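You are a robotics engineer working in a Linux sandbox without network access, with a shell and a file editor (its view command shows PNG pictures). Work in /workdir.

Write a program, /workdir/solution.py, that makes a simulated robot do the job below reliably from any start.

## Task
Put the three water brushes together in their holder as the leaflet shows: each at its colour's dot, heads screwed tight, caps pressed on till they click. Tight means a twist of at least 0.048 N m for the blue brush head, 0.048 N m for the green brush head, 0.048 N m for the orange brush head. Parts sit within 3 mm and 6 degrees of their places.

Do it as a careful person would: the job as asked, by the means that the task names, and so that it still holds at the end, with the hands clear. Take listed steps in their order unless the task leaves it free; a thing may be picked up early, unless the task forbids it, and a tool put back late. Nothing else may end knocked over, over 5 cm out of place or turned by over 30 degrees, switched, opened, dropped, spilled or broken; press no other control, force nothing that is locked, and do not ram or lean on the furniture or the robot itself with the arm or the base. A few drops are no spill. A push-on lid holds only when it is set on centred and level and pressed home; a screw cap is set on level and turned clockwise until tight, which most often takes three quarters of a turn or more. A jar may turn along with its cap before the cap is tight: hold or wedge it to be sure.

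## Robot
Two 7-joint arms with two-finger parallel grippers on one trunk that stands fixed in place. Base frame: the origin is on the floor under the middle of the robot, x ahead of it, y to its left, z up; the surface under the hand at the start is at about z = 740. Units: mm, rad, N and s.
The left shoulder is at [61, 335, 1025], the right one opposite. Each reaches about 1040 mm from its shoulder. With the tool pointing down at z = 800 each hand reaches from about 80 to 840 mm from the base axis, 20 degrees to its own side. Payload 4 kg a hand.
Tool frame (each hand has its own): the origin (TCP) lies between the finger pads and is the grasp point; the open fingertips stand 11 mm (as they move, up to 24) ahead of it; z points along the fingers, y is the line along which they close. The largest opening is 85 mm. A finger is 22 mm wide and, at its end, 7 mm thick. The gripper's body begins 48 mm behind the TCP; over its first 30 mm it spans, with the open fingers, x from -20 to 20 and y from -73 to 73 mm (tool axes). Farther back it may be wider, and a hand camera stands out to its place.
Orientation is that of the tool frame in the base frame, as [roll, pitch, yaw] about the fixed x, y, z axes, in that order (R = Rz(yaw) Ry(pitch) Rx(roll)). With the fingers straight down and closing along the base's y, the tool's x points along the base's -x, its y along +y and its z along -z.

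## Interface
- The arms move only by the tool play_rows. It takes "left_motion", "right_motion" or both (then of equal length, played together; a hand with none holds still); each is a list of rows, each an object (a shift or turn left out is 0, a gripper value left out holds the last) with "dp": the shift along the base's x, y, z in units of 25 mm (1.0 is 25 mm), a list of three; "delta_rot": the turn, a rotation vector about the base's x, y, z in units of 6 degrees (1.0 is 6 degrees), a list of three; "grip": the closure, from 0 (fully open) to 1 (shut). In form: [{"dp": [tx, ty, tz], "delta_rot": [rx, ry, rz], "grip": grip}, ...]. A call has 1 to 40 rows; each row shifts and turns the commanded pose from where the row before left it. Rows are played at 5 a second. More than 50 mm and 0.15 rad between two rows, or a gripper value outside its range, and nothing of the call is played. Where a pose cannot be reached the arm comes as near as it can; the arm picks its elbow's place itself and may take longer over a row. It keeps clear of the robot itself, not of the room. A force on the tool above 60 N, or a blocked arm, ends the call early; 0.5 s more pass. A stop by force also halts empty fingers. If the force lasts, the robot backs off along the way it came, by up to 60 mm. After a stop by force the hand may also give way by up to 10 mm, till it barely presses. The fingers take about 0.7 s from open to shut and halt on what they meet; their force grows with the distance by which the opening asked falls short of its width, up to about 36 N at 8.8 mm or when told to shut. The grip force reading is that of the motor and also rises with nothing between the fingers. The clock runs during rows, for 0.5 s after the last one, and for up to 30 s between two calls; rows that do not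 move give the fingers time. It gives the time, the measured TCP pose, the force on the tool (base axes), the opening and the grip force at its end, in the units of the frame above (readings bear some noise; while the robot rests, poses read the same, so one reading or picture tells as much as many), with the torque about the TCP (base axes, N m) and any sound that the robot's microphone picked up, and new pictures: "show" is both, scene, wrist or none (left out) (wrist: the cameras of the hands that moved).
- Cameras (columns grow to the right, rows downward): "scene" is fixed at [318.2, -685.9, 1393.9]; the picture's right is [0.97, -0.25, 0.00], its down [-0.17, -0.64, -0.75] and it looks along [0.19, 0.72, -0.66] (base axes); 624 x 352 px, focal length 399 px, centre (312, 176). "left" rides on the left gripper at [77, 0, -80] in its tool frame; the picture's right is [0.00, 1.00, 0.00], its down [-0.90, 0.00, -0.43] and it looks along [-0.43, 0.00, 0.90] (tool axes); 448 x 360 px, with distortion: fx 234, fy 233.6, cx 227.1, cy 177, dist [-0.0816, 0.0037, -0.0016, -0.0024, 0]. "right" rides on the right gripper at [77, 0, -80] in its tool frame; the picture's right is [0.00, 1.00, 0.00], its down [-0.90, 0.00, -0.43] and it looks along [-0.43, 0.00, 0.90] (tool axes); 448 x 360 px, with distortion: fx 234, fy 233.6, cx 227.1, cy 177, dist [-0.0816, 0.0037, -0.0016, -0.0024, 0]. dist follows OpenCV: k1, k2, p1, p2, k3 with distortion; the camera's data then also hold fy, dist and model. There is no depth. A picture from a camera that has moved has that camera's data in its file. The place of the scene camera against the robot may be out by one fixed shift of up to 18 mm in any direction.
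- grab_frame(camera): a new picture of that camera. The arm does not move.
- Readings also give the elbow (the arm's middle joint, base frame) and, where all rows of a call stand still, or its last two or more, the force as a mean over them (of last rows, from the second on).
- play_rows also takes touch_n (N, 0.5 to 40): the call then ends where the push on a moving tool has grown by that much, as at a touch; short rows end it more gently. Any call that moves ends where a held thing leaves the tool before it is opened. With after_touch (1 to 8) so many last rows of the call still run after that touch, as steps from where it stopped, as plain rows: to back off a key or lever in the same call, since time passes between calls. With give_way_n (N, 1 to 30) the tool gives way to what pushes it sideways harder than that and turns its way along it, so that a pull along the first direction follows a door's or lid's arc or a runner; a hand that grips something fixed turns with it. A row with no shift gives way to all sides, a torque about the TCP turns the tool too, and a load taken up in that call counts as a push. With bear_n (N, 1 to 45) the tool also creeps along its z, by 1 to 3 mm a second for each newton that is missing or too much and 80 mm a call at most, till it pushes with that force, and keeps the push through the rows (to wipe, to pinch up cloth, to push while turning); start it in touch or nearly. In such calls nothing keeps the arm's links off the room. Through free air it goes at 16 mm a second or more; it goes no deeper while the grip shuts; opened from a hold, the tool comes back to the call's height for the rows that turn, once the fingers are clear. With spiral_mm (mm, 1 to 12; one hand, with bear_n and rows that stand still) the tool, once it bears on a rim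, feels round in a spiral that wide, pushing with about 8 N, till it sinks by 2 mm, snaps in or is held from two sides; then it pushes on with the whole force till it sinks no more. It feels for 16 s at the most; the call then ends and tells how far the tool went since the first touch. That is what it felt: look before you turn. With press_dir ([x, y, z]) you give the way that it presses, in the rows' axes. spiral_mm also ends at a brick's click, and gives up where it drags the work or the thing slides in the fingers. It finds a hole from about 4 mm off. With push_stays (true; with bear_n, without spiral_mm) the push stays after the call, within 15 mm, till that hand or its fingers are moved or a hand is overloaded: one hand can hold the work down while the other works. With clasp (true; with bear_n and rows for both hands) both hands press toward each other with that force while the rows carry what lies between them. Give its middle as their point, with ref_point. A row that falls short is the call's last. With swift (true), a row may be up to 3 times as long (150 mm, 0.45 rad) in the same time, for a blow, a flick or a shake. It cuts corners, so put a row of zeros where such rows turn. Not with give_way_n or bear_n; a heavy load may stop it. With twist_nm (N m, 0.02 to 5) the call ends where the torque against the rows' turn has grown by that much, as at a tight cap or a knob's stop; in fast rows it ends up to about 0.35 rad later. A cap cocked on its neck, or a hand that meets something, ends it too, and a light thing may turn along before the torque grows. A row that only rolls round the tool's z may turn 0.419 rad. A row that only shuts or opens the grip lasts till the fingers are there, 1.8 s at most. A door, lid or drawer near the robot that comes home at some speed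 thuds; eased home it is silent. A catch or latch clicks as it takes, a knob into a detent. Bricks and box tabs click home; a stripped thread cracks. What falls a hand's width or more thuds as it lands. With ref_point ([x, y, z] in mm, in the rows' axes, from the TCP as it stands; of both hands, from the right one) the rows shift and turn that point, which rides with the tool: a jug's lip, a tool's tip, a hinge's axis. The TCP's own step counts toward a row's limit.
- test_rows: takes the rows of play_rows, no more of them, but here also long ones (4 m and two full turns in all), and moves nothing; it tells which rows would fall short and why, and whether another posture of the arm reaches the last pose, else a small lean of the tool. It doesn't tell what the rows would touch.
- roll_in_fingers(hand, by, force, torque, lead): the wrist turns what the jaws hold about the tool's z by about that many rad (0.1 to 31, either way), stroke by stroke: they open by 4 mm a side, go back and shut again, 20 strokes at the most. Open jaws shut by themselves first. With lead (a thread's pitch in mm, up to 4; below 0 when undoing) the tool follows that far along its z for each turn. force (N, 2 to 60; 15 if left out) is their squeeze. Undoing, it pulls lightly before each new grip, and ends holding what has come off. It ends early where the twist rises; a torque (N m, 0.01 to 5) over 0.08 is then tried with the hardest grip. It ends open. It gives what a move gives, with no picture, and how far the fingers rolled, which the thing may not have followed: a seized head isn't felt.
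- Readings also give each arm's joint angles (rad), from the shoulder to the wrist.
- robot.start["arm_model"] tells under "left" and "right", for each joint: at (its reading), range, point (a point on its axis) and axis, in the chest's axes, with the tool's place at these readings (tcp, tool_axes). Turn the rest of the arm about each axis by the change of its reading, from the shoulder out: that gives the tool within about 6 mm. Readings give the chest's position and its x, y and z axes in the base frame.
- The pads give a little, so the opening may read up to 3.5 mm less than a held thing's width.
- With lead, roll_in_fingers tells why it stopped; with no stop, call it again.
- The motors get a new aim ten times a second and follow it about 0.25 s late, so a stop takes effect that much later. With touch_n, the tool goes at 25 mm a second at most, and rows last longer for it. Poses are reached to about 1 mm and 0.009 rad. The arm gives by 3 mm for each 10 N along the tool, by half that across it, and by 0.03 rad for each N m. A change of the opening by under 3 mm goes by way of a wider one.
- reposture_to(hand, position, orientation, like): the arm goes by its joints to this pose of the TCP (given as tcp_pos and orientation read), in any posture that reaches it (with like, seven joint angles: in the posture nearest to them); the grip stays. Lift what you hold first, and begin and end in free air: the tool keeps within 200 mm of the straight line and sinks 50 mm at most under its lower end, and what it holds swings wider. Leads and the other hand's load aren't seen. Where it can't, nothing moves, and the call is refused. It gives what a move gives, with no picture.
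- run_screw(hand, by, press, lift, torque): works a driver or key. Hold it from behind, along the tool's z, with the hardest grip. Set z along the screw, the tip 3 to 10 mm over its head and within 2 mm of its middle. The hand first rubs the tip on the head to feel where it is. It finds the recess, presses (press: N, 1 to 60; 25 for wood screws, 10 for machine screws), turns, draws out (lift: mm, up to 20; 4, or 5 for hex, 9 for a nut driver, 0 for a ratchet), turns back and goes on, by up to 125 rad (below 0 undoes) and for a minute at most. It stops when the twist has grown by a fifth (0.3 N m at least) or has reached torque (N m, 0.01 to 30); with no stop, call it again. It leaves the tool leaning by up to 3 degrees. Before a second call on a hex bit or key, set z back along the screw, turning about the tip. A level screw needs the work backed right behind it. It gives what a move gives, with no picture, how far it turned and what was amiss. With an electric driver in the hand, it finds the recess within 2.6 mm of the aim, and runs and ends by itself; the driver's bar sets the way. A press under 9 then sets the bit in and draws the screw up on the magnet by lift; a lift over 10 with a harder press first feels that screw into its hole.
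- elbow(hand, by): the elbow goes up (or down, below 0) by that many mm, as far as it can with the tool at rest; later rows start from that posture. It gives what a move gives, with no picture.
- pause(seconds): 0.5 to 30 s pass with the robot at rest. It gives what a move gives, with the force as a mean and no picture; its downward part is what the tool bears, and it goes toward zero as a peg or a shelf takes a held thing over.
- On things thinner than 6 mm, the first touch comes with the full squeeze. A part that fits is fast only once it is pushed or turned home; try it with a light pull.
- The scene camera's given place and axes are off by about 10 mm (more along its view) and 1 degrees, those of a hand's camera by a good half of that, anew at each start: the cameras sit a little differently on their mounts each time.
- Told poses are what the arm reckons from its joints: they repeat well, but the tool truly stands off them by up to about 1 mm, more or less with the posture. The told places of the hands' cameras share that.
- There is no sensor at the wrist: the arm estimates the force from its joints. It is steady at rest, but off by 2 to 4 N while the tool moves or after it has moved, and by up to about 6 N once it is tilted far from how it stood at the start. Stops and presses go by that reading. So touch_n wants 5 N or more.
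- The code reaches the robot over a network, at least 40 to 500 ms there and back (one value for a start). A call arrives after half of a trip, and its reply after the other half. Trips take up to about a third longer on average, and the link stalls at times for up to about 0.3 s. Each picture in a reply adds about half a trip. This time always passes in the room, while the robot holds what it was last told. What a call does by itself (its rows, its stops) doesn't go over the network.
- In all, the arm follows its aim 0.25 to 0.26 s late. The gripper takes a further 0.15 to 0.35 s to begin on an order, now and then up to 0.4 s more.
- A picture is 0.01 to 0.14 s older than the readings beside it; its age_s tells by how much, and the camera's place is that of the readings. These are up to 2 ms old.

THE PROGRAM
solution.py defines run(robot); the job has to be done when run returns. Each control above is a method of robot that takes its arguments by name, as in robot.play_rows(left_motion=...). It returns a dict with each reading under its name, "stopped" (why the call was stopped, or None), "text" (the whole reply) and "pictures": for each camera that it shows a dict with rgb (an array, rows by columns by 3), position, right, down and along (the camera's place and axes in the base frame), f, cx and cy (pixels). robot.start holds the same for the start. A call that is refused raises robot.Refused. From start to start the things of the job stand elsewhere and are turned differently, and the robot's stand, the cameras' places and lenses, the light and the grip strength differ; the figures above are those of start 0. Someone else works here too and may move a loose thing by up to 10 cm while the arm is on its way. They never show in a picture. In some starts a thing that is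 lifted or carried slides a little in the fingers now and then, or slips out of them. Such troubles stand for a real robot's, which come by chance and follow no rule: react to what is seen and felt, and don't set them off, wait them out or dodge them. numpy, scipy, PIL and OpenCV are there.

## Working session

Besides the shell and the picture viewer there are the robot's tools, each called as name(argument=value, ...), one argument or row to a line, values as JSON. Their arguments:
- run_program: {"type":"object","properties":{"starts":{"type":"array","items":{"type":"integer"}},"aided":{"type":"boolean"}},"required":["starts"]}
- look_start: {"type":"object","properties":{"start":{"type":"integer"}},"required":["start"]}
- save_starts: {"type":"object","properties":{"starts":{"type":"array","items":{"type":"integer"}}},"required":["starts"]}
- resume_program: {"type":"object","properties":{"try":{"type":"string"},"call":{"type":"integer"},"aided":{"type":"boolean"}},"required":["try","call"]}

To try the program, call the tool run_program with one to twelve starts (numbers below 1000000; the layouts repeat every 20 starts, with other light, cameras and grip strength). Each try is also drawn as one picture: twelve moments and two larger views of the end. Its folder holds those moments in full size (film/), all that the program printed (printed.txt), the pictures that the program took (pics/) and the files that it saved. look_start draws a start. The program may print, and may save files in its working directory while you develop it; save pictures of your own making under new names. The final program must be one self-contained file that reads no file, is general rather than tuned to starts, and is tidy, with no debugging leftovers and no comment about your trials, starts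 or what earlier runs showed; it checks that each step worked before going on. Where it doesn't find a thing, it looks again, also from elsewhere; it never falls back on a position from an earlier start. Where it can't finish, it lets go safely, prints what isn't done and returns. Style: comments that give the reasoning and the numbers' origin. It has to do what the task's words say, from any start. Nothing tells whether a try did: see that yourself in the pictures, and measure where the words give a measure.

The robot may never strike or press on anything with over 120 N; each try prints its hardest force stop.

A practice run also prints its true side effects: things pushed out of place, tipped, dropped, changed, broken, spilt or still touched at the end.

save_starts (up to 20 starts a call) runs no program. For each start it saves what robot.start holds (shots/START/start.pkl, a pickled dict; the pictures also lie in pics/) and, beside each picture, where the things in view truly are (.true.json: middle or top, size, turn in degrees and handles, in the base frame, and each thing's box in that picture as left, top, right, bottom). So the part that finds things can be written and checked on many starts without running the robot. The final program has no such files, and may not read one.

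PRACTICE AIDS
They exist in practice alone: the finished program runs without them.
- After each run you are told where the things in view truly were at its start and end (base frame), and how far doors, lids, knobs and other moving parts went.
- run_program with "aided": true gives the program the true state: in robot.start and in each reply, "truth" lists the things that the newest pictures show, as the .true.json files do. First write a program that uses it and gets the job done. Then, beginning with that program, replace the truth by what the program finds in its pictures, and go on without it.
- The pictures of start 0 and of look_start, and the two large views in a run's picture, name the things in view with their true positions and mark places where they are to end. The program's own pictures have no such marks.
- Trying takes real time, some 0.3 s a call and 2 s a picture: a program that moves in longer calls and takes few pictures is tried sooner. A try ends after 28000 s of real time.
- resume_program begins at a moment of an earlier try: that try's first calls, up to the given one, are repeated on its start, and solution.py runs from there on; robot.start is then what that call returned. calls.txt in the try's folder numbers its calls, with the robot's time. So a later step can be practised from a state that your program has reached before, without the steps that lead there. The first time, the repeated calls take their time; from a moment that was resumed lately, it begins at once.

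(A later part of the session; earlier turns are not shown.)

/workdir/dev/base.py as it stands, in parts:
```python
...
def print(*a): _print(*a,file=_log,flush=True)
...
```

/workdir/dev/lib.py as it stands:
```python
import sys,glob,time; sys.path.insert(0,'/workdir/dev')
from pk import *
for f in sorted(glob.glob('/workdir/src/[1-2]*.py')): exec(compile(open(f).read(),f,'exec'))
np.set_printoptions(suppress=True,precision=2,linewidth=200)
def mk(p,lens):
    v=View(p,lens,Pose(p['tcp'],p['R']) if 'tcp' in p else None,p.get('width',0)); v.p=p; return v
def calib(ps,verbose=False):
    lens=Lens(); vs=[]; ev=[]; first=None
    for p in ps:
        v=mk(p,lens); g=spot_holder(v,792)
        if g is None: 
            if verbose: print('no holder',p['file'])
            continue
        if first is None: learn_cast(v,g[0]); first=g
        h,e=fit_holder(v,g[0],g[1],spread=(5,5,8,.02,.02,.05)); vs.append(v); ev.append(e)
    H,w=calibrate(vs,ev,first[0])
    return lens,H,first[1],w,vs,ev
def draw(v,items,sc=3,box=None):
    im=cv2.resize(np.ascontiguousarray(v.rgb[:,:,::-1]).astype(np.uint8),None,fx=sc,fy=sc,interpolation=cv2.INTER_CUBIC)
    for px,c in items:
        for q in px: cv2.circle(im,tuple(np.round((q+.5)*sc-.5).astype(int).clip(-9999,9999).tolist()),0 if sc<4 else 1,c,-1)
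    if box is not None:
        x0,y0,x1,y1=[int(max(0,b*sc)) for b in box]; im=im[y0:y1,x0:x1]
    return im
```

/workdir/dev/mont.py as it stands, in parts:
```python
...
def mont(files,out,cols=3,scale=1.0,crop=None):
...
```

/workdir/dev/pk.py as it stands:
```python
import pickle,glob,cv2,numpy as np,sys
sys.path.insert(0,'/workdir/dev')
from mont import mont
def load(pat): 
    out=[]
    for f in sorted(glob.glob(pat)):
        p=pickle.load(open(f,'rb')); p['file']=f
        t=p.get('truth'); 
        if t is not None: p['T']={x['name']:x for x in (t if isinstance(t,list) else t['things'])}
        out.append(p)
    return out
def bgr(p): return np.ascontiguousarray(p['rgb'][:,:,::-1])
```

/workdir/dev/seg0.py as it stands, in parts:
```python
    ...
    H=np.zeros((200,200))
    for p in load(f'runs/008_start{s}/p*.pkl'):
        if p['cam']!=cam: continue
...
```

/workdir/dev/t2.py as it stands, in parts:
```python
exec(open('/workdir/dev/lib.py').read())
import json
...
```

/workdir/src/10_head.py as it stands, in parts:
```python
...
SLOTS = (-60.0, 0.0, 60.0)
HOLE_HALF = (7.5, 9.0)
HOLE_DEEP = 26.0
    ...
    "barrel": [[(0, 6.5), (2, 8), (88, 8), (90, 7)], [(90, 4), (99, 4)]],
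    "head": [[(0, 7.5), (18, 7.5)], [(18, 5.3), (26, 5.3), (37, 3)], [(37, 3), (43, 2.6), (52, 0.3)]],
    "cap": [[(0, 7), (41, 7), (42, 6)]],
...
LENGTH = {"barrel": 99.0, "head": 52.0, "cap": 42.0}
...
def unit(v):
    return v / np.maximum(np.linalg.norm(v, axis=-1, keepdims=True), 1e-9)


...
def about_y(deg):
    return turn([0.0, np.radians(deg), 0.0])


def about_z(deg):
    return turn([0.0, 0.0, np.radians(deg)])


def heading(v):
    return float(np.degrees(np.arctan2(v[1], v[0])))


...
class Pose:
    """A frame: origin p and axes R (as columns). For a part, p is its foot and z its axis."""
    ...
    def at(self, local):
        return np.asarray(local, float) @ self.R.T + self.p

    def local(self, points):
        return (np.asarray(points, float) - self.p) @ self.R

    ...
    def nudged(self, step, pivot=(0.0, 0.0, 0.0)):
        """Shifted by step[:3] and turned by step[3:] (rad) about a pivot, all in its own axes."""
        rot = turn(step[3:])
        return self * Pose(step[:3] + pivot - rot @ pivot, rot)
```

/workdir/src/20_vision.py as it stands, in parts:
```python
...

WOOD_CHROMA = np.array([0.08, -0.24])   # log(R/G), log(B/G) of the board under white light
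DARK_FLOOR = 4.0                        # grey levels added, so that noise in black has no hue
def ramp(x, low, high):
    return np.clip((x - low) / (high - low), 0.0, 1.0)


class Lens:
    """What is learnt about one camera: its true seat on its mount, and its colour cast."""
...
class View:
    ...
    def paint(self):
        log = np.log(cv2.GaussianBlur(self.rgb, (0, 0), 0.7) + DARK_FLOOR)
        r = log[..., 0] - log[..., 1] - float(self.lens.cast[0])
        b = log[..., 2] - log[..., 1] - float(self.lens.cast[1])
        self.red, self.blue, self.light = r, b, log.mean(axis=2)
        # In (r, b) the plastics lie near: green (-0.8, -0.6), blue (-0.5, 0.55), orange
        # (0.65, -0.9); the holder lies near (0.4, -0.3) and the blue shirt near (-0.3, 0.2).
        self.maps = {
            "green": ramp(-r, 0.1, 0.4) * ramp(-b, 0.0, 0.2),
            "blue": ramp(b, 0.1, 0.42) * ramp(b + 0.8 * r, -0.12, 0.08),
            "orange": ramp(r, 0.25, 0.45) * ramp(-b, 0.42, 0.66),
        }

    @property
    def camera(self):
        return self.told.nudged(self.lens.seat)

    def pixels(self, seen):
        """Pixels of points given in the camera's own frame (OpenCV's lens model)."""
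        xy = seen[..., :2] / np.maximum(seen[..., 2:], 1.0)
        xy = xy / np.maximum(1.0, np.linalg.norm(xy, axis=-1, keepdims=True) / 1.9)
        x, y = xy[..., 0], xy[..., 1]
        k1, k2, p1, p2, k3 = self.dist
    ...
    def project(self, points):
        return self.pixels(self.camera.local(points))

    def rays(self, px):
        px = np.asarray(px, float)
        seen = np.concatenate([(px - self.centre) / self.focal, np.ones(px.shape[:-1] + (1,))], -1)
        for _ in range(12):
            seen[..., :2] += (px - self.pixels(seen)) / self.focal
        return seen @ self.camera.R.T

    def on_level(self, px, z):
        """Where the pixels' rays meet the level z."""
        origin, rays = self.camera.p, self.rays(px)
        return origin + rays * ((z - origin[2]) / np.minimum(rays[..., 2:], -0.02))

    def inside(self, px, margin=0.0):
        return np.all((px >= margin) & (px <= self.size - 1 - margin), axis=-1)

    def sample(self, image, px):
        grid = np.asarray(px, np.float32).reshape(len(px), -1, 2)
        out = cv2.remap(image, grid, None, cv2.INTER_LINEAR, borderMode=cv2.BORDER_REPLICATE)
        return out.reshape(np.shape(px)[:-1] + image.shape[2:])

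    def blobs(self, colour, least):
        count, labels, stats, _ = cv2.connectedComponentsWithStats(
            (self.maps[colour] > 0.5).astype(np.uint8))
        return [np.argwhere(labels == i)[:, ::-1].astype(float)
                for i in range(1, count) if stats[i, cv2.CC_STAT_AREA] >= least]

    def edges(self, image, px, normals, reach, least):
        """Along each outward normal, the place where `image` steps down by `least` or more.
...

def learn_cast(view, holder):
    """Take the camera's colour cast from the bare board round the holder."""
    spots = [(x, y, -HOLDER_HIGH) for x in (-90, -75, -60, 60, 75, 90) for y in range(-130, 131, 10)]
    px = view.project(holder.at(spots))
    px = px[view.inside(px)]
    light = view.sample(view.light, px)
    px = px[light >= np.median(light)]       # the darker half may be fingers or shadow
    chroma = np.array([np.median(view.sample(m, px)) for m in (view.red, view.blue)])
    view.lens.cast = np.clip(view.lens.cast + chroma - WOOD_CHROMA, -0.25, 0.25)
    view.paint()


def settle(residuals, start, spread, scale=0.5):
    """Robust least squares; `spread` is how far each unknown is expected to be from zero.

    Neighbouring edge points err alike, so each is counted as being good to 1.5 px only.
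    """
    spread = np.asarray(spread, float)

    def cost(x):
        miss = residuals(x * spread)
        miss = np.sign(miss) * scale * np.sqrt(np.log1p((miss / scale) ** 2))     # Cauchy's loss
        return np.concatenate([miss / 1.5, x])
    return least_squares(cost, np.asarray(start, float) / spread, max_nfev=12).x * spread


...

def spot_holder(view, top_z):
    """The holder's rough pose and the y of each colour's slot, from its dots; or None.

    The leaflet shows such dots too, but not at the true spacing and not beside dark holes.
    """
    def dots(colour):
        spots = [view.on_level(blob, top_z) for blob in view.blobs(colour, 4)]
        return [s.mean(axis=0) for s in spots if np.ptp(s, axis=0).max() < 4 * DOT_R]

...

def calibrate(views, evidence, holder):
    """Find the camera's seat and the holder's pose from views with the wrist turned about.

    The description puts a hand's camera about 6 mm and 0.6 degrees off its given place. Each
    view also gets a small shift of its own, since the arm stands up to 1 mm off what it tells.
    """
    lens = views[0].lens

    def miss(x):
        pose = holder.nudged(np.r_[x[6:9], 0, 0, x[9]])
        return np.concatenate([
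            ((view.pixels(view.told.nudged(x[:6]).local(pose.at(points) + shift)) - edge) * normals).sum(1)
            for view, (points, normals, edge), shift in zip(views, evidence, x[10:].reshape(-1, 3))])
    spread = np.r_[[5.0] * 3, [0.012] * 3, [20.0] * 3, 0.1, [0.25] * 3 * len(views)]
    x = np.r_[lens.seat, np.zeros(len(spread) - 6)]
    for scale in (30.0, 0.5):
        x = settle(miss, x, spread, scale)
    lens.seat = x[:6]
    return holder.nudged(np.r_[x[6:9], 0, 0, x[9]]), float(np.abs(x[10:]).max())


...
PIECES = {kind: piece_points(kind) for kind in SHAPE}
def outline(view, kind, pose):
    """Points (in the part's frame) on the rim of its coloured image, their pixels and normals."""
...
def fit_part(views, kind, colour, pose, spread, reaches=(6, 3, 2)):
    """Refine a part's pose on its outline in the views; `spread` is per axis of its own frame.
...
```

```bash
cd /workdir && python3 - <<'E'
import re
s=open('src/20_vision.py').read()
a=s.index('def spot_holder'); b=s.index('def calibrate')
new='''def holder_guesses(view, top_z):
    """Poses (with each colour's slot) that the blue and the green dot in the picture allow."""
    def dots(colour):
        spots = [view.on_level(blob, top_z) for blob in view.blobs(colour, 4)]
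        return [s.mean(axis=0) for s in spots if np.ptp(s, axis=0).max() < 4 * DOT_R]

    for blue, green, order in itertools.product(dots("blue"), dots("green"), itertools.permutations(SLOTS)):
        slot = dict(zip(COLOURS, order))
        apart = slot["blue"] - slot["green"]
        if abs(np.linalg.norm(blue - green) / abs(apart) - 1) < 0.2:
            rot = about_z(heading((blue - green) / apart) - 90)
            pose = Pose((blue + green) / 2 - rot @ [DOT_X, (slot["blue"] + slot["green"]) / 2, 0], rot)
            if view.sample(view.red, view.project(pose.at([(DOT_X, slot["orange"], 0)])))[0] > 0.15:
                yield pose, slot


def spot_holder(view, top_z, filled=()):
    """The holder's pose, slots and edge points in a picture, or None.

    The leaflet shows dots too, so a guess counts only if the dots and holes all have their
    edges where the holder's measures put them.
    """
    best, best_share = None, 0.5
    for guess, slot in holder_guesses(view, top_z):
        pose, evidence, shares = fit_holder(view, guess, slot, filled, (5, 5, 10, 0.015, 0.015, 0.05))
        share = np.sort(shares)[:2 + 2 * len(filled)].mean()
        if share > best_share:
            best, best_share = (pose, slot, evidence), share
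    return best


def holder_edges(view, holder, slot, filled, reach):
    """Points on the dots, the empty holes and the top's rim, and where the picture has them.

    Each point also gets a number: 0 to 2 for the dots, 3 to 5 for the holes, 6 for the rim.
    """
    ring = np.radians(np.arange(0, 360, 360 / RING_POINTS))
    ring = np.stack([np.cos(ring), np.sin(ring), 0 * ring], axis=1)

    def sides(half, middle, count):
        for i, sign in itertools.product((0, 1), (-1, 1)):
            out = sign * np.eye(3)[i]
            along = np.linspace(-0.7, 0.7, count)[:, None] * half[1 - i] * np.eye(3)[1 - i]
            yield middle + out * half[i] + along, np.tile(out, (count, 1))

    groups = []
    for i, (colour, y) in enumerate(slot.items()):
        image = view.light + view.red if colour == "orange" else view.maps[colour]
        groups.append((i, image, [DOT_X, y, 0] + DOT_R * ring, ring))
        if colour not in filled:
            groups += [(3 + i, -view.light, *side)
                       for side in sides(HOLE_HALF, np.array([0, y, 0]), RING_POINTS // 4)]
    eye = holder.local(view.camera.p)
    for points, out in sides(HOLDER_HALF, np.zeros(3), 20):
        if (eye - points[0]) @ out[0] < -5:          # only a far rim stands against the board
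            groups.append((6, -view.light, points, out))
    found = []
    for number, image, points, out in groups:
        px = view.project(holder.at(points))
        tangent = view.project(holder.at(points + 0.1 * np.cross(UP, out))) - px
        normals = unit(tangent[:, ::-1] * [1, -1])
        normals *= np.sign(((view.project(holder.at(points + 0.1 * out)) - px) * normals).sum(1))[:, None]
        edge, good = view.edges(image, px, normals, reach, 0.22)
        found.append((points[good], normals[good], edge[good], np.full(good.sum(), number)))
    return [np.concatenate(column) for column in zip(*found)]


def fit_holder(view, holder, slot, filled=(), spread=(3, 3, 0.3, 0.001, 0.001, 0.03)):
    """Refine the holder's pose in one view.

    Gives the pose, the edge points that agree with it, and their share on each dot and hole.
    """
    step, camera = np.zeros(6), view.camera
    for reach in (6, 3, 2):
        points, normals, edge, number = holder_edges(view, holder.nudged(step), slot, filled, reach)

        def miss(x):
            return ((view.pixels(camera.local(holder.nudged(x).at(points))) - edge) * normals).sum(1)
        step = settle(miss, step, spread, scale=reach / 4)
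    agree = np.abs(miss(step)) < 1.0
    shares = np.bincount(number[agree], minlength=7)[:6] / RING_POINTS
    return holder.nudged(step), (points[agree], normals[agree], edge[agree]), shares


'''
s=s[:a]+'RING_POINTS = 24\n\n\n'+new+s[b:]
s=s.replace('''            seen[..., :2] += (px - self.pixels(seen)) / self.focal''','''            seen[..., :2] += (px - self.pixels(seen)) / self.focal''')
open('src/20_vision.py','w').write(s)
s=open('dev/lib.py').read()
s=s.replace('''        if first is None: learn_cast(v,g[0]); first=g
        h,e=fit_holder(v,g[0],g[1],spread=(5,5,8,.02,.02,.05)); vs.append(v); ev.append(e)
    H,w=calibrate(vs,ev,first[0])''','''        if first is None: learn_cast(v,g[0]); first=g=spot_holder(v,792)
        vs.append(v); ev.append(g[2])
    H,w=calibrate(vs,ev,Pose(first[0].p,about_z(heading(first[0].R[:,0]))))''')
open('dev/lib.py','w').write(s)
E
cat > dev/t1.py <<'E'
exec(open('/workdir/dev/lib.py').read())
cal={}
for s in (13,14,1,5,7,10,15,17):
  for cam in('left','right'):
    t=time.time(); ps=load(f'runs/008_start{s}/p*cal_{cam}.pkl')
    lens,H,slot,w,vs,ev=calib(ps,True)
    cal[s,cam]=(lens.seat,lens.cast,H.p,H.R)
    print(s,cam,lens.seat[:3],np.degrees(lens.seat[3:]),'H',H.p-ps[0]['T']['brush holder']['centre']-[0,0,17],round(heading(H.R[:,0]),2),'w',round(w,2),[len(e[0]) for e in ev],lens.cast,round(time.time()-t,1))
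    if s in(13,14,5):
      # residuals by feature
      out=[]
      for v in vs:
        h,e,sh=fit_holder(v,H,slot); pts,nor,edge,num=holder_edges(v,h,slot,(),2)
        px=v.project(h.at(pts)); mmpp=np.linalg.norm(v.camera.local(h.at(pts)),axis=1)/234
        r=((edge-px)*nor).sum(1)*mmpp
        isx=np.abs(np.abs(pts[:,0])-HOLE_HALF[0])<.01
        hole=(num>=3)&(num<6)
        out.append([np.median(r[m]) if m.any() else np.nan for m in(num<3,hole&isx&(pts[:,0]<0),hole&isx&(pts[:,0]>0),hole&~isx,(num==6)&(np.abs(pts[:,0])>27.9),(num==6)&(np.abs(pts[:,1])>89.9))])
      print('    dot, hole-x, hole+x, hole y, rim x, rim y',np.nanmedian(out,axis=0))
pickle.dump(cal,open('dev/cal.pkl','wb'))
E
python3 dev/t1.py 2>&1 | grep -v Warn
```

```text
13 left [ 3.44 -4.62 -1.04] [ 0.35 -0.05  0.04] H [-0.75 -0.08 -0.65] -0.19 w 0.13 [201, 200, 175, 182, 203, 170] [ 0.09 -0.03] 2.3
    dot, hole-x, hole+x, hole y, rim x, rim y [ 0.03 -0.51 -0.31 -0.5  -0.09 -0.08]
13 right [ 6.87 -0.37  0.58] [-0.63  0.67  0.66] H [ 0.67  0.09 -1.19] -0.21 w 0.07 [204, 201, 200, 200, 202, 202] [0.02 0.02] 2.3
    dot, hole-x, hole+x, hole y, rim x, rim y [ 0.05 -0.13 -0.39 -0.48  0.02 -0.1 ]
14 left [6.14 5.46 7.71] [-0.57  0.79 -0.02] H [-0.23 -0.19 -0.13] 0.03 w 0.17 [204, 200, 185, 183, 184, 193] [-0.04  0.16] 2.4
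    dot, hole-x, hole+x, hole y, rim x, rim y [ 0.04 -0.43 -0.35 -0.45 -0.16 -0.08]
14 right [-3.56  3.8   1.4 ] [ 0.1  -0.14 -0.09] H [-0.16  1.52  0.36] 0.29 w 0.19 [204, 202, 181, 186, 204, 191] [0.01 0.15] 2.1
    dot, hole-x, hole+x, hole y, rim x, rim y [ 0.01 -0.46 -0.28 -0.38 -0.1  -0.06]
1 left [ 4.58 -4.69 -3.58] [-0.44  0.16  0.  ] H [ 0.83  0.49 -0.62] 0.05 w 0.11 [204, 194, 180, 173, 202, 176] [-0.02  0.11] 2.0
1 right [-2.89 -3.25  8.23] [-0.38 -0.01  0.09] H [-0.9   0.45 -1.16] 0.36 w 0.16 [201, 192, 193, 193, 193, 195] [-0.02  0.08] 1.6
5 left [-3.36  1.13 -7.3 ] [-0.07  0.19 -0.27] H [-0.67  0.21 -0.97] -0.27 w 0.2 [204, 193, 177, 177, 204, 179] [-0.01  0.08] 1.7
    dot, hole-x, hole+x, hole y, rim x, rim y [ 0.05 -0.6  -0.38 -0.55 -0.17 -0.07]
5 right [-1.32  1.72 -3.83] [-0.2   0.21  0.16] H [0.71 0.59 0.03] -0.1 w 0.16 [204, 199, 183, 175, 204, 187] [-0.07  0.12] 1.7
    dot, hole-x, hole+x, hole y, rim x, rim y [ 0.02 -0.55 -0.39 -0.45 -0.2  -0.07]
Traceback (most recent call last):
  File "/workdir/dev/t1.py", line 6, in <module>
    lens,H,slot,w,vs,ev=calib(ps,True)
                        ~~~~~^^^^^^^^^
  File "<string>", line 15, in calib
TypeError: 'NoneType' object is not subscriptable
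```

```bash
cd /workdir && sed -i 's/HOLE_HALF = (7.5, 9.0)/HOLE_HALF = (7.1, 8.6)/' src/10_head.py && cat > /tmp/q.py <<'E'
exec(open('/workdir/dev/lib.py').read())
ps=load('runs/008_start7/p*cal_left.pkl'); ims=[]
lens=Lens()
for i,p in enumerate(ps[:3]):
    v=mk(p,lens)
    for k in range(2):
        for g,slot in holder_guesses(v,792):
            h,e,sh=fit_holder(v,g,slot,(),(5,5,10,.015,.015,.05)); print(i,k,h.p,round(heading(h.R[:,0])),sh)
        if i==0 and k==0: learn_cast(v,spot_holder(v,792)[0]); print(lens.cast)
    ims+= [bgr(p),(np.dstack([v.maps['blue'],v.maps['green'],v.maps['orange']])*255).astype(np.uint8)]
mont(ims,'/tmp/a.png',4,1.0)
E
python3 /tmp/q.py
```

```text
0 0 [508.76 -40.49 797.17] -19 [0.   0.79 1.   0.   0.08 0.21]
0 0 [474.95 -28.85 796.98] 161 [0.   0.79 1.   0.   0.   0.21]
0 0 [532.17 -34.71 783.83] 0 [1. 1. 1. 1. 1. 1.]
0 0 [496.46 -34.4  783.76] 180 [1.   1.   1.   0.17 0.04 0.  ]
0 0 [ 714.56 -130.74  790.44] -157 [0.12 0.46 0.04 0.12 0.17 0.  ]
0 0 [ 746.3  -118.46  792.85] 23 [0.25 0.12 0.5  0.12 0.   0.17]
[0.02 0.03]
0 1 [ 714.41 -130.84  790.5 ] -156 [0.12 0.5  0.04 0.08 0.17 0.  ]
0 1 [ 745.8  -118.16  793.23] 23 [0.25 0.12 0.46 0.12 0.   0.17]
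1 0 [536.06 -34.72 783.3 ] 0 [1. 1. 1. 1. 1. 1.]
1 0 [497.12  25.47 787.52] 179 [0.   1.   0.5  0.29 0.25 0.25]
1 0 [536.25  25.19 783.75] -1 [0. 1. 1. 0. 1. 1.]
1 0 [499.96 -34.4  783.83] 180 [1.   1.   1.   0.25 0.25 0.25]
1 1 [536.06 -34.72 783.3 ] 0 [1. 1. 1. 1. 1. 1.]
1 1 [497.12  25.47 787.52] 179 [0.   1.   0.5  0.29 0.25 0.25]
1 1 [536.25  25.19 783.75] -1 [0. 1. 1. 0. 1. 1.]
1 1 [499.96 -34.4  783.83] 180 [1.   1.   1.   0.25 0.25 0.25]
2 0 [539.65 -32.92 784.39] 0 [1. 1. 1. 1. 1. 1.]
2 0 [503.77 -32.6  784.76] 180 [1.   1.   1.   0.   0.   0.25]
2 1 [539.65 -32.92 784.39] 0 [1. 1. 1. 1. 1. 1.]
2 1 [503.77 -32.6  784.76] 180 [1.   1.   1.   0.   0.   0.25]
```

View /tmp/a.png

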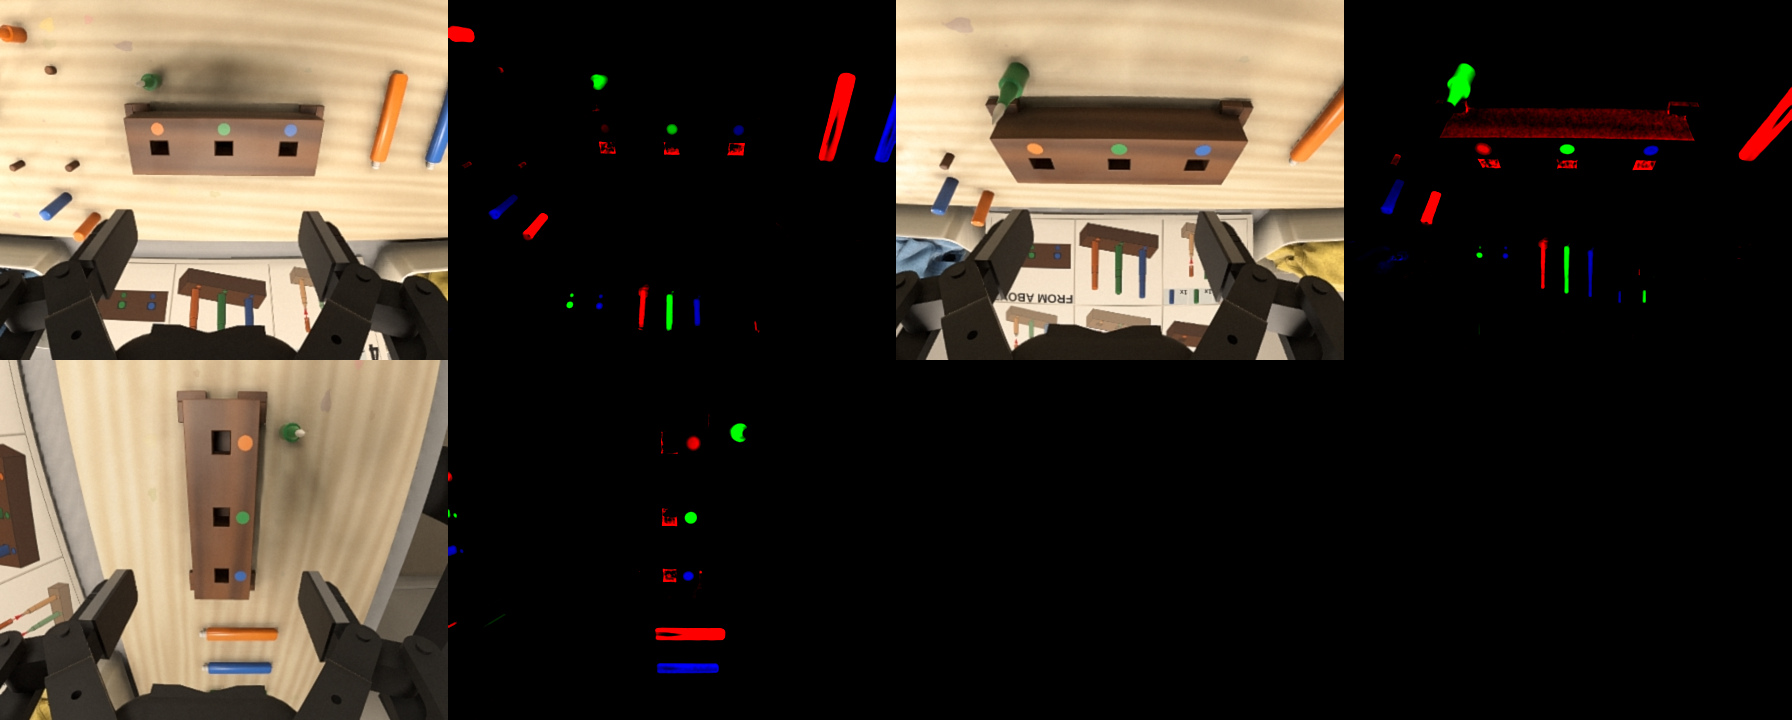

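```bash
cd /workdir && python3 - <<'E'
s=open('src/20_vision.py').read()
a=s.index('def learn_cast'); b=s.index('def settle')
s=s[:a]+'''def learn_cast(view, holder):
    """Take the camera's colour cast from the bare board round the holder."""
    spots = [(x, y, -HOLDER_HIGH) for x in (-150, -120, -90, -60, 60, 90, 120) for y in range(-140, 141, 10)]
    px = view.project(holder.at(spots))
    px = px[view.inside(px)]
    light, top = view.sample(view.light, px), view.sample(view.rgb, px).max(axis=1)
    px = px[(light > np.median(light) - 0.3) & (top < 245)]       # neither fingers nor burnt out
    if len(px) > 10:
        chroma = np.array([np.median(view.sample(m, px)) for m in (view.red, view.blue)])
        view.lens.cast = np.clip(view.lens.cast + chroma - WOOD_CHROMA, -0.2, 0.2)
        view.paint()


'''+s[b:]
s=s.replace('''"blue": ramp(b, 0.1, 0.42) * ramp(b + 0.8 * r, -0.12, 0.08),''','''"blue": ramp(b - r, 0.2, 0.5) * ramp(b + 0.5 * r, -0.05, 0.08),''')
open('src/20_vision.py','w').write(s)
E
sed -i 's/if s in(13,14,5):/if s in(13,):/' dev/t1.py; python3 dev/t1.py 2>&1 | grep -v Warn | cut -c1-150
cat >> dev/lib.py <<'E'
def true_pose(t,kind):
    c=np.array(t['centre'],float); ft=t['foot_top_z']
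    if t['tilt']<20:
        return Pose([c[0],c[1],ft[0]],about_z(t['yaw']+90))
    R=about_z(t['yaw']+90)@about_y(90)
    return Pose(np.r_[c[:2],ft[0]+LYING_AXIS[kind]]-R[:,2]*LENGTH[kind]/2,R)
def lens_of(s,cam):
    c=pickle.load(open('/workdir/dev/cal.pkl','rb'))[s,cam]; l=Lens(); l.seat,l.cast=c[0],c[1]; return l,Pose(c[2],c[3])
E
cat > /tmp/q.py <<'E'
exec(open('/workdir/dev/lib.py').read())
import matplotlib; matplotlib.use('Agg')
E
python3 /tmp/q.py 2>&1 | tail -1
```

```text
13 left [ 3.32 -4.29 -0.84] [ 0.43 -0.03  0.08] H [-0.69 -0.17 -0.67] -0.27 w 0.13 [204, 203, 188, 186, 204, 178] [ 0.1  -0.04] 1.8
    dot, hole-x, hole+x, hole y, rim x, rim y [ 0.01 -0.08  0.05 -0.16 -0.09 -0.13]
13 right [ 7.05 -0.17  0.74] [-0.57  0.61  0.68] H [ 0.65 -0.   -1.21] -0.26 w 0.06 [204, 204, 203, 203, 203, 203] [0.02 0.02] 1.8
    dot, hole-x, hole+x, hole y, rim x, rim y [ 0.05  0.1  -0.1  -0.08  0.01 -0.12]
14 left [6.21 5.69 7.98] [-0.48  0.77 -0.04] H [-0.19 -0.24 -0.32] 0.04 w 0.18 [204, 204, 185, 191, 191, 196] [-0.04  0.15] 2.0
14 right [-3.47  4.05  1.59] [ 0.17 -0.16 -0.1 ] H [-0.1   1.47  0.3 ] 0.28 w 0.18 [204, 204, 182, 192, 204, 192] [0.02 0.14] 1.8
1 left [ 4.57 -4.37 -3.34] [-0.35  0.16  0.01] H [ 0.91  0.42 -0.72] 0.02 w 0.08 [204, 204, 185, 182, 204, 182] [-0.02  0.11] 2.1
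1 right [-2.63 -3.15  8.46] [-0.33 -0.11  0.14] H [-0.92  0.27 -1.25] 0.26 w 0.16 [204, 204, 204, 204, 204, 204] [-0.02  0.07] 1.5
5 left [-3.39  1.47 -7.07] [ 0.02  0.2  -0.25] H [-0.6   0.15 -1.04] -0.32 w 0.21 [204, 204, 183, 190, 204, 182] [-0.    0.07] 2.0
5 right [-1.24  1.96 -3.58] [-0.13  0.19  0.14] H [ 0.79  0.55 -0.07] -0.08 w 0.16 [204, 204, 183, 188, 204, 188] [-0.07  0.11] 1.5
7 left [ 5.11  5.28 -4.9 ] [-0.06 -0.07 -0.41] H [-0.06  0.05 -1.22] -0.12 w 0.12 [204, 204, 182, 184, 202, 181] [0.06 0.  ] 1.4
7 right [-0.    4.27 -3.96] [-0.5  -0.24 -0.07] H [-1.15  1.08 -1.53] -0.05 w 0.2 [204, 204, 184, 191, 204, 189] [-0.01  0.05] 1.7
10 left [2.77 0.64 4.95] [-0.33  0.11  0.11] H [ 1.44  0.67 -1.  ] 0.06 w 0.1 [204, 196, 185, 188, 204, 187] [0.03 0.07] 1.9
10 right [ 0.05 -6.32  0.81] [-0.65  0.3  -0.2 ] H [-0.04 -0.19 -0.13] -0.13 w 0.15 [204, 196, 181, 190, 204, 185] [0.03 0.07] 1.4
15 left [ 1.67 -0.45 -3.27] [-0.17 -0.14 -0.18] H [ 0.73 -0.31 -0.76] -0.26 w 0.13 [204, 204, 180, 184, 184, 186] [0.04 0.08] 1.8
15 right [-1.65 -3.91 -2.95] [-0.61 -0.27  0.75] H [-0.36 -0.01 -0.5 ] -0.07 w 0.1 [204, 204, 204, 204, 204, 204] [0.03 0.05] 1.1
17 left [ 1.72 -4.39 -4.69] [-1.22 -0.53 -0.65] H [-0.87  0.78 -1.58] 0.49 w 0.12 [201, 204, 204, 204, 204, 204] [0.01 0.12] 1.5
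17 right [ -1.27   1.29 -14.82] [-0.08 -0.1   0.06] H [ 0.98  0.88 -1.16] -0.07 w 0.23 [200, 204, 204, 175, 175, 181] [0.   0.15] 1.4
ModuleNotFoundError: No module named 'matplotlib'
```

```bash
cd /workdir && cat > /tmp/q.py <<'E'
exec(open('/workdir/dev/lib.py').read())
N=500
def hist(r,b): return np.histogram2d(b,r,bins=N//2,range=[[-2,1.5],[-1.75,1.75]])[0]
Hs={k:0 for k in COLOURS+('bg',)}; H2={k:0 for k in ('orange','bg')}
for s in (13,14,1,5,7,10,15,17):
  for cam in('left','right'):
    lens,H=lens_of(s,cam)
    for p in load(f'runs/008_start{s}/p*.pkl'):
        if p['cam']!=cam: continue
        v=mk(p,lens); bg=np.ones(v.light.shape,np.uint8); ms={c:np.zeros_like(bg) for c in COLOURS}
        for n,t in p['T'].items():
            w=n.split()
            if w[0] in COLOURS and w[1]=='brush':
                P=true_pose(t,w[2])
                for pc in PIECES[w[2]][:COLOURED[w[2]]]:
                    if v.camera.local(P.at(pc))[:,2].min()<20: continue
                    hull=cv2.convexHull(v.project(P.at(pc)).astype(np.int32)); cv2.fillConvexPoly(ms[w[0]],hull,1)
        for c in COLOURS:
            bg&=1-cv2.dilate(ms[c],np.ones((13,13),np.uint8))
            m=cv2.erode(ms[c],np.ones((5,5),np.uint8))>0; Hs[c]=Hs[c]+hist(v.red[m],v.blue[m])
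            if c=='orange': H2[c]=H2[c]+np.histogram2d(np.log(v.rgb[m][:,0]+4),(v.red-v.blue)[m],bins=N//2,range=[[2,5.7],[-.5,3]])[0]
        # board region only
        yy,xx=np.nonzero(bg); q=H.local(v.on_level(np.c_[xx,yy][::7],758)); k=(q[:,0]<140)&(q[:,0]>-260)&(abs(q[:,1])<480)
        xx,yy=xx[::7][k],yy[::7][k]
        Hs['bg']=Hs['bg']+hist(v.red[yy,xx],v.blue[yy,xx]); H2['bg']=H2['bg']+np.histogram2d(np.log(v.rgb[yy,xx,0]+4),(v.red-v.blue)[yy,xx],bins=N//2,range=[[2,5.7],[-.5,3]])[0]
def im(chs,xs,ys,xr,yr):
    a=np.dstack([np.clip(np.log1p(c)*40,0,255) for c in chs]).astype(np.uint8); a=cv2.resize(a,(N,N),interpolation=0)[::-1].copy()
    for x in xs: u=int((x-xr[0])/(xr[1]-xr[0])*N); a[:,u]=90; cv2.putText(a,str(x),(u,N-3),0,.4,(255,255,255))
    for y in ys: u=N-1-int((y-yr[0])/(yr[1]-yr[0])*N); a[u]=90; cv2.putText(a,str(y),(0,u),0,.4,(255,255,255))
    return a
g=[-1.5,-1,-.5,0,.5,1]
mont([im([Hs['blue'],Hs['green'],Hs['orange']],g,g,(-1.75,1.75),(-2,1.5)),im([Hs['bg']]*3,g,g,(-1.75,1.75),(-2,1.5)),im([H2['bg'],H2['bg']*0,H2['orange']],[0,.5,1,1.5,2,2.5],[3,3.5,4,4.5,5,5.5],(-.5,3),(2,5.7))],'/tmp/a.png',3,1)
E
python3 /tmp/q.py
```

```text
(no output)
```

View /tmp/a.png

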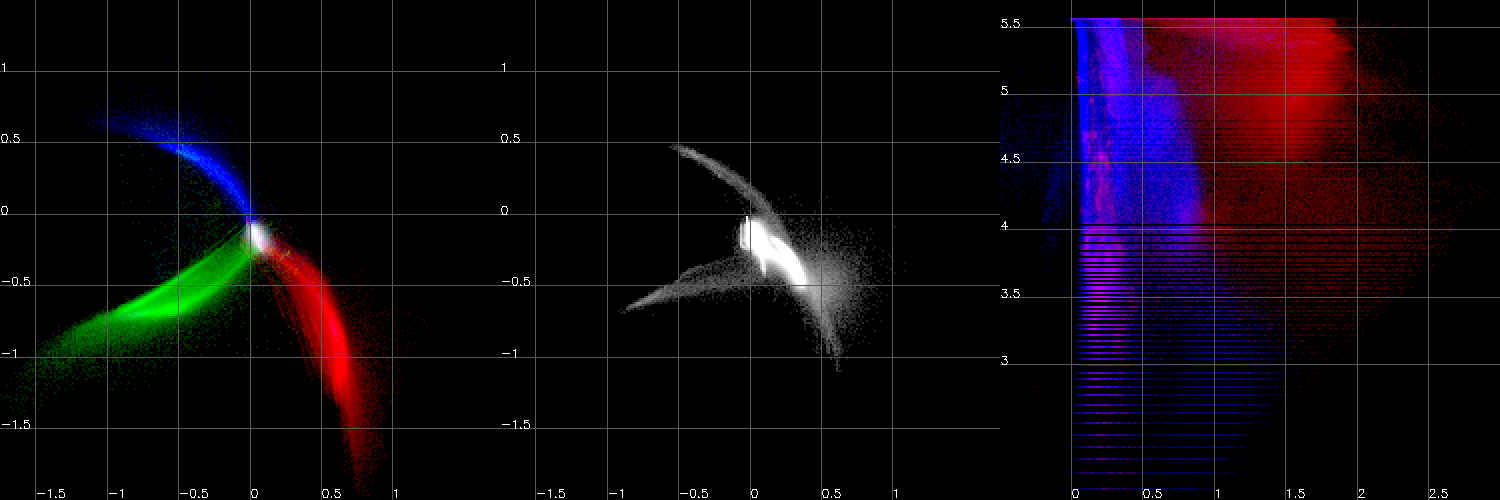

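```bash
cd /workdir && python3 - <<'E'
s=open('src/20_vision.py').read()
a=s.index('        # In (r, b) the plastics'); b=s.index('    @property\n    def camera')
s=s[:a]+'''        # In (r, b) the plastics lie near: green (-0.7, -0.5), blue (-0.5, 0.55), orange
        # (0.6, -0.9); gloss draws them toward (0, 0). The brown holder has the hue of orange
        # but is darker and paler, so the darker a pixel, the purer it must be to count.
        brown = np.interp(log[..., 0], [3.0, 4.0, 5.0, 5.4], [1.55, 1.05, 0.85, 0.6])
        self.maps = {
            "green": ramp(-r, 0.08, 0.36) * ramp(-b, -0.1, 0.05),
            "blue": ramp(b - r, 0.15, 0.55) * ramp(b + 0.4 * r, 0.0, 0.12),
            "orange": ramp(r - b - brown, -0.18, 0.18) * ramp(r, 0.12, 0.25),
        }

'''+s[b:]
s=s.replace('WOOD_CHROMA = np.array([0.08, -0.24])','WOOD_CHROMA = np.array([0.08, -0.14])')
s=s.replace("-0.2, 0.2)\n        view.paint()","-0.25, 0.25)\n        view.paint()")
open('src/20_vision.py','w').write(s)
E
python3 dev/t1.py 2>&1 | grep -v Warn | cut -c1-150 | awk 'NR%4==0'
cat > /tmp/q.py <<'E'
exec(open('/workdir/dev/lib.py').read())
ims=[]
def crop(v,kind,col,P,sc=6):
    allp=np.vstack([outline(v,kind,P)[1]]); px=v.project(P.at(np.vstack(PIECES[kind])))
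    tip=v.project(P.at([[0,0,LENGTH[kind]]]))
    im=draw(v,[(allp,(255,0,255)),(tip,(0,0,255))],sc,np.r_[px.min(0)-6,px.max(0)+6]); return im
for s in (5,10):
    lens,H=lens_of(s,'right')
    for p in load(f'runs/008_start{s}/p*near.pkl')[::1]:
        v=mk(p,lens)
        # the most oblique large one
        best=None
        for n,t in p['T'].items():
            w=n.split()
            if w[0] in COLOURS and w[1]=='brush' and w[2]!='barrel':
                P=true_pose(t,w[2]); px=v.project(P.at([[0,0,0],[0,0,LENGTH[w[2]]]]))
                if v.inside(px,12).all() and px[:,1].max()<215:
                    l=np.linalg.norm(px[0]-px[1])
                    if best is None or l>best[0]: best=(l,w[2],w[0],P)
        l,kind,col,P=best
        P.p[2]+=H.p[2]-792
        Q=fit_part([v],kind,col,P,(3,3,.01,1e-4,1e-4,1e-4)); print(s,kind,col,Q.p-P.p)
        ims.append(crop(v,kind,col,Q))
mont(ims,'/tmp/a.png',4,1)
E
python3 /tmp/q.py
```

```text
    dot, hole-x, hole+x, hole y, rim x, rim y [ 0.05  0.1  -0.1  -0.08  0.01 -0.12]
1 right [-2.64 -3.14  8.46] [-0.33 -0.11  0.14] H [-0.92  0.27 -1.24] 0.26 w 0.16 [204, 204, 204, 204, 204, 204] [-0.02 -0.03] 1.7
7 right [ 0.01  4.26 -3.96] [-0.5  -0.24 -0.07] H [-1.15  1.09 -1.52] -0.04 w 0.2 [204, 204, 185, 191, 204, 189] [-0.01 -0.05] 1.3
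15 right [-1.65 -3.9  -2.96] [-0.61 -0.27  0.75] H [-0.36 -0.01 -0.49] -0.06 w 0.1 [204, 204, 204, 204, 204, 204] [ 0.03 -0.05] 1.1
5 head orange [0.99 0.44 0.  ]
5 head green [ 0.79  0.44 -0.  ]
5 head orange [ 0.96  0.57 -0.  ]
5 cap blue [ 0.51  0.59 -0.  ]
5 head blue [ 1.01  0.74 -0.  ]
5 cap green [ 0.14  0.81 -0.  ]
10 head orange [ 0.05  0.07 -0.  ]
10 head orange [-0.61 -0.11 -0.  ]
10 head orange [-0.29  0.63 -0.  ]
10 cap orange [-0.03 -0.23 -0.  ]
10 cap blue [ 0.24  0.36 -0.  ]
10 head green [-0.25  0.71 -0.  ]
```

View /tmp/a.png

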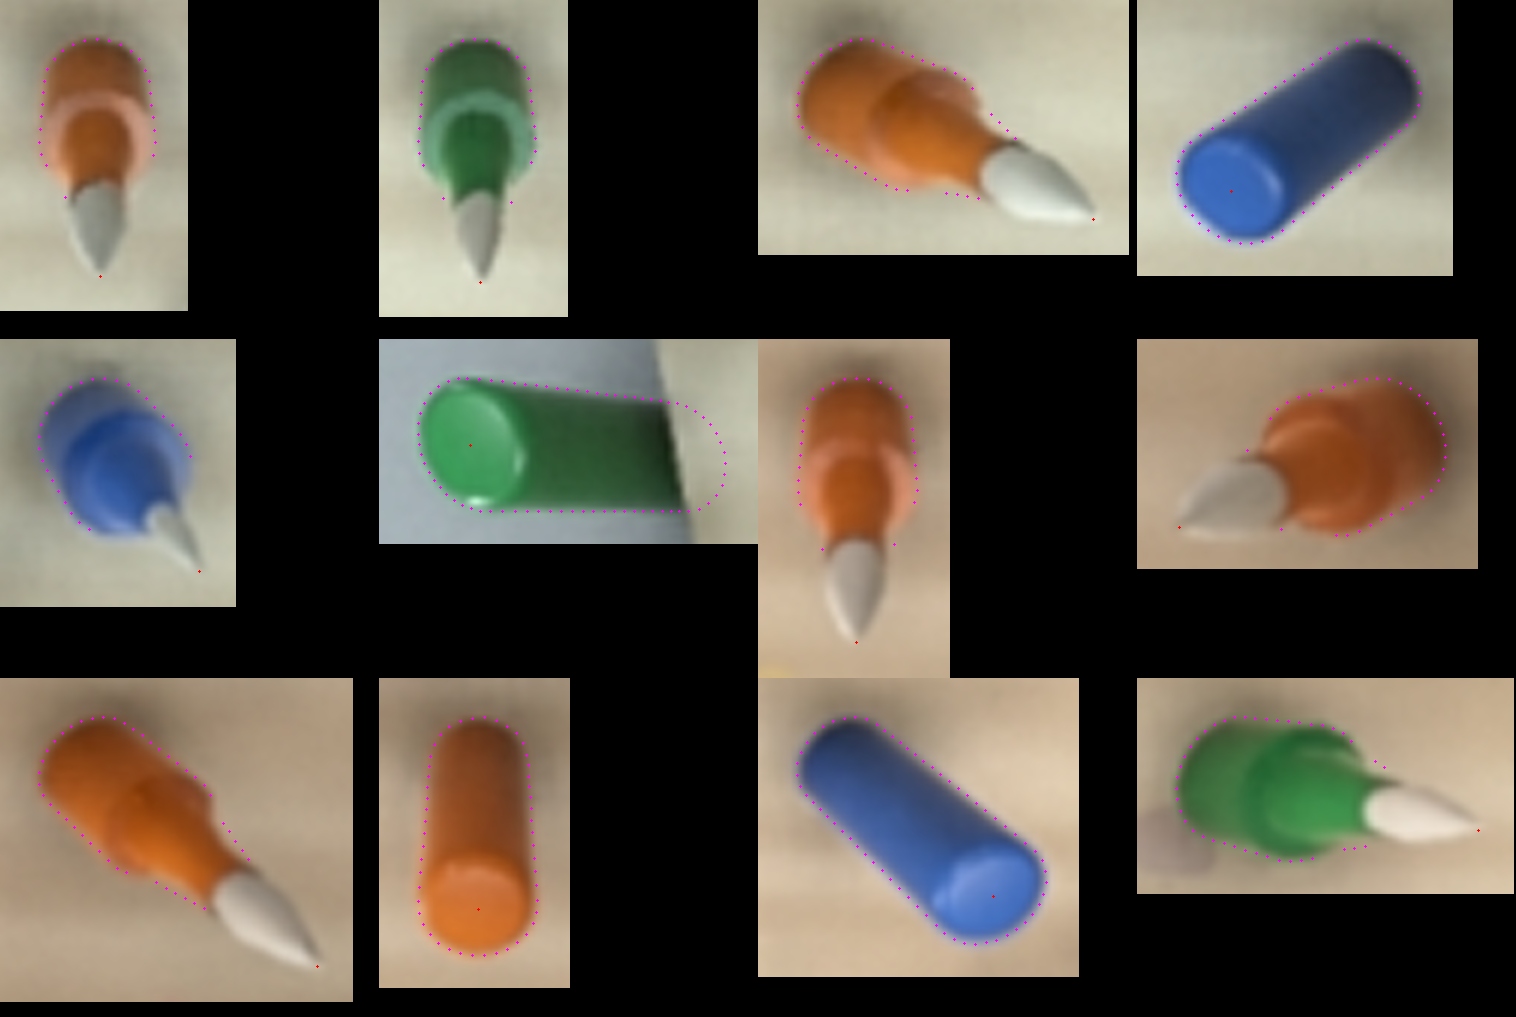

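```bash
cd /workdir && sed -i 's/\[(18, 5.3), (26, 5.3), (37, 3)\], \[(37, 3), (43, 2.6), (52, 0.3)\]/[(18, 5.2), (24, 5.2), (36, 2.6)], [(36, 2.6), (42, 2.6), (52, 0.3)]/' src/10_head.py && cat >> dev/lib.py <<'E'
def crop(v,kind,P,sc=6,pad=6,extra=[]):
    allp=outline(v,kind,P)[1]; px=v.project(P.at(np.vstack(PIECES[kind])))
    tip=v.project(P.at([[0,0,LENGTH[kind]]]))
    return draw(v,[(allp,(255,0,255)),(tip,(0,0,255))]+extra,sc,np.r_[px.min(0)-pad,px.max(0)+pad])
E
cat > /tmp/q.py <<'E'
exec(open('/workdir/dev/lib.py').read())
ims=[]
for s,kind,col in ((13,'cap','green'),(14,'head','blue')):
    lens,H=lens_of(s,'right')
    for p in load(f'runs/008_start{s}/p*lying.pkl'):
        v=mk(p,lens); t=p['T'][f'{col} brush {kind}']; P=true_pose(t,kind); P.p[2]+=H.p[2]-792
        Q=fit_part([v],kind,col,P,(.01,3,3,.1,1e-4,1e-4)); print(s,t['centre'],t['yaw'],t['tilt'],Q.p-P.p,heading(Q.axis))
        ims.append(crop(v,kind,Q,4,10))
mont(ims,'/tmp/a.png',5,1)
ims=[]
lens,H=lens_of(5,'left')
for p in load(f'runs/008_start5/p*sur_left.pkl')+load(f'runs/008_start5/p00[15]*left.pkl'):
    v=mk(p,lens); t=p['T']['orange brush barrel']; P=true_pose(t,'barrel'); P.p[2]+=H.p[2]-792
    Q=fit_part([v],'barrel','orange',P,(.01,3,3,.1,1e-4,1e-4)); print(t['centre'],Q.p-P.p,heading(Q.axis))
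    ims.append(crop(v,'barrel',Q,4,8))
mont(ims,'/tmp/b.png',5,1)
ps=load('runs/004_start18/p*left.pkl')[:4]+load('runs/005_start18/p00[234]*.pkl')+load('runs/007_start18/p01[234]*.pkl')+load('runs/007_start18/p02[03]*.pkl')
mont([bgr(p) for p in ps],'/tmp/c.png',4,1)
mont([cv2.imread('/tmp/a.png'),cv2.imread('/tmp/b.png')],'/tmp/a.png',1,1)
E
python3 /tmp/q.py
```

```text
13 [454.0, -479.0, 747.0] 133.0 90 [-0.04 -1.1   0.  ] -138.07170545330578
13 [454.0, -479.0, 747.0] 133.0 90 [ 0.03 -1.27  0.  ] -137.35416612256773
13 [454.0, -479.0, 747.0] 133.0 90 [ 0.05 -1.25  0.  ] -137.37145610853267
13 [454.0, -479.0, 747.0] 133.0 90 [ 0.06 -1.27  0.  ] -137.43682366703862
13 [454.0, -479.0, 747.0] 133.0 90 [-0.19 -0.71  0.  ] -138.14580220440075
14 [505.0, -523.0, 747.0] 160.0 90 [3.82 0.85 0.  ] -110.21011873503012
14 [505.0, -523.0, 747.0] 160.0 90 [ 1.05 -0.87  0.  ] -110.00994361290529
14 [505.0, -523.0, 747.0] 160.0 90 [-1.63  0.62  0.  ] -110.95544768908425
14 [505.0, -523.0, 747.0] 160.0 90 [-2.14  3.88  0.  ] -109.96412560396942
14 [505.0, -523.0, 747.0] 160.0 90 [0.66 5.71 0.  ] -109.90201757154702
[414.0, 140.0, 764.0] [ 1.03  0.06 -0.  ] -0.16089354132936412
[414.0, 140.0, 764.0] [-0.04  0.18 -0.  ] -0.15746930921876937
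[414.0, 140.0, 764.0] [-0.11 -0.01 -0.  ] -0.15465599649168774
[414.0, 140.0, 764.0] [1.26 0.14 0.  ] 0.03169405804359259
[414.0, 140.0, 764.0] [ 0.71  1.16 -0.  ] -0.6668113108316117
```

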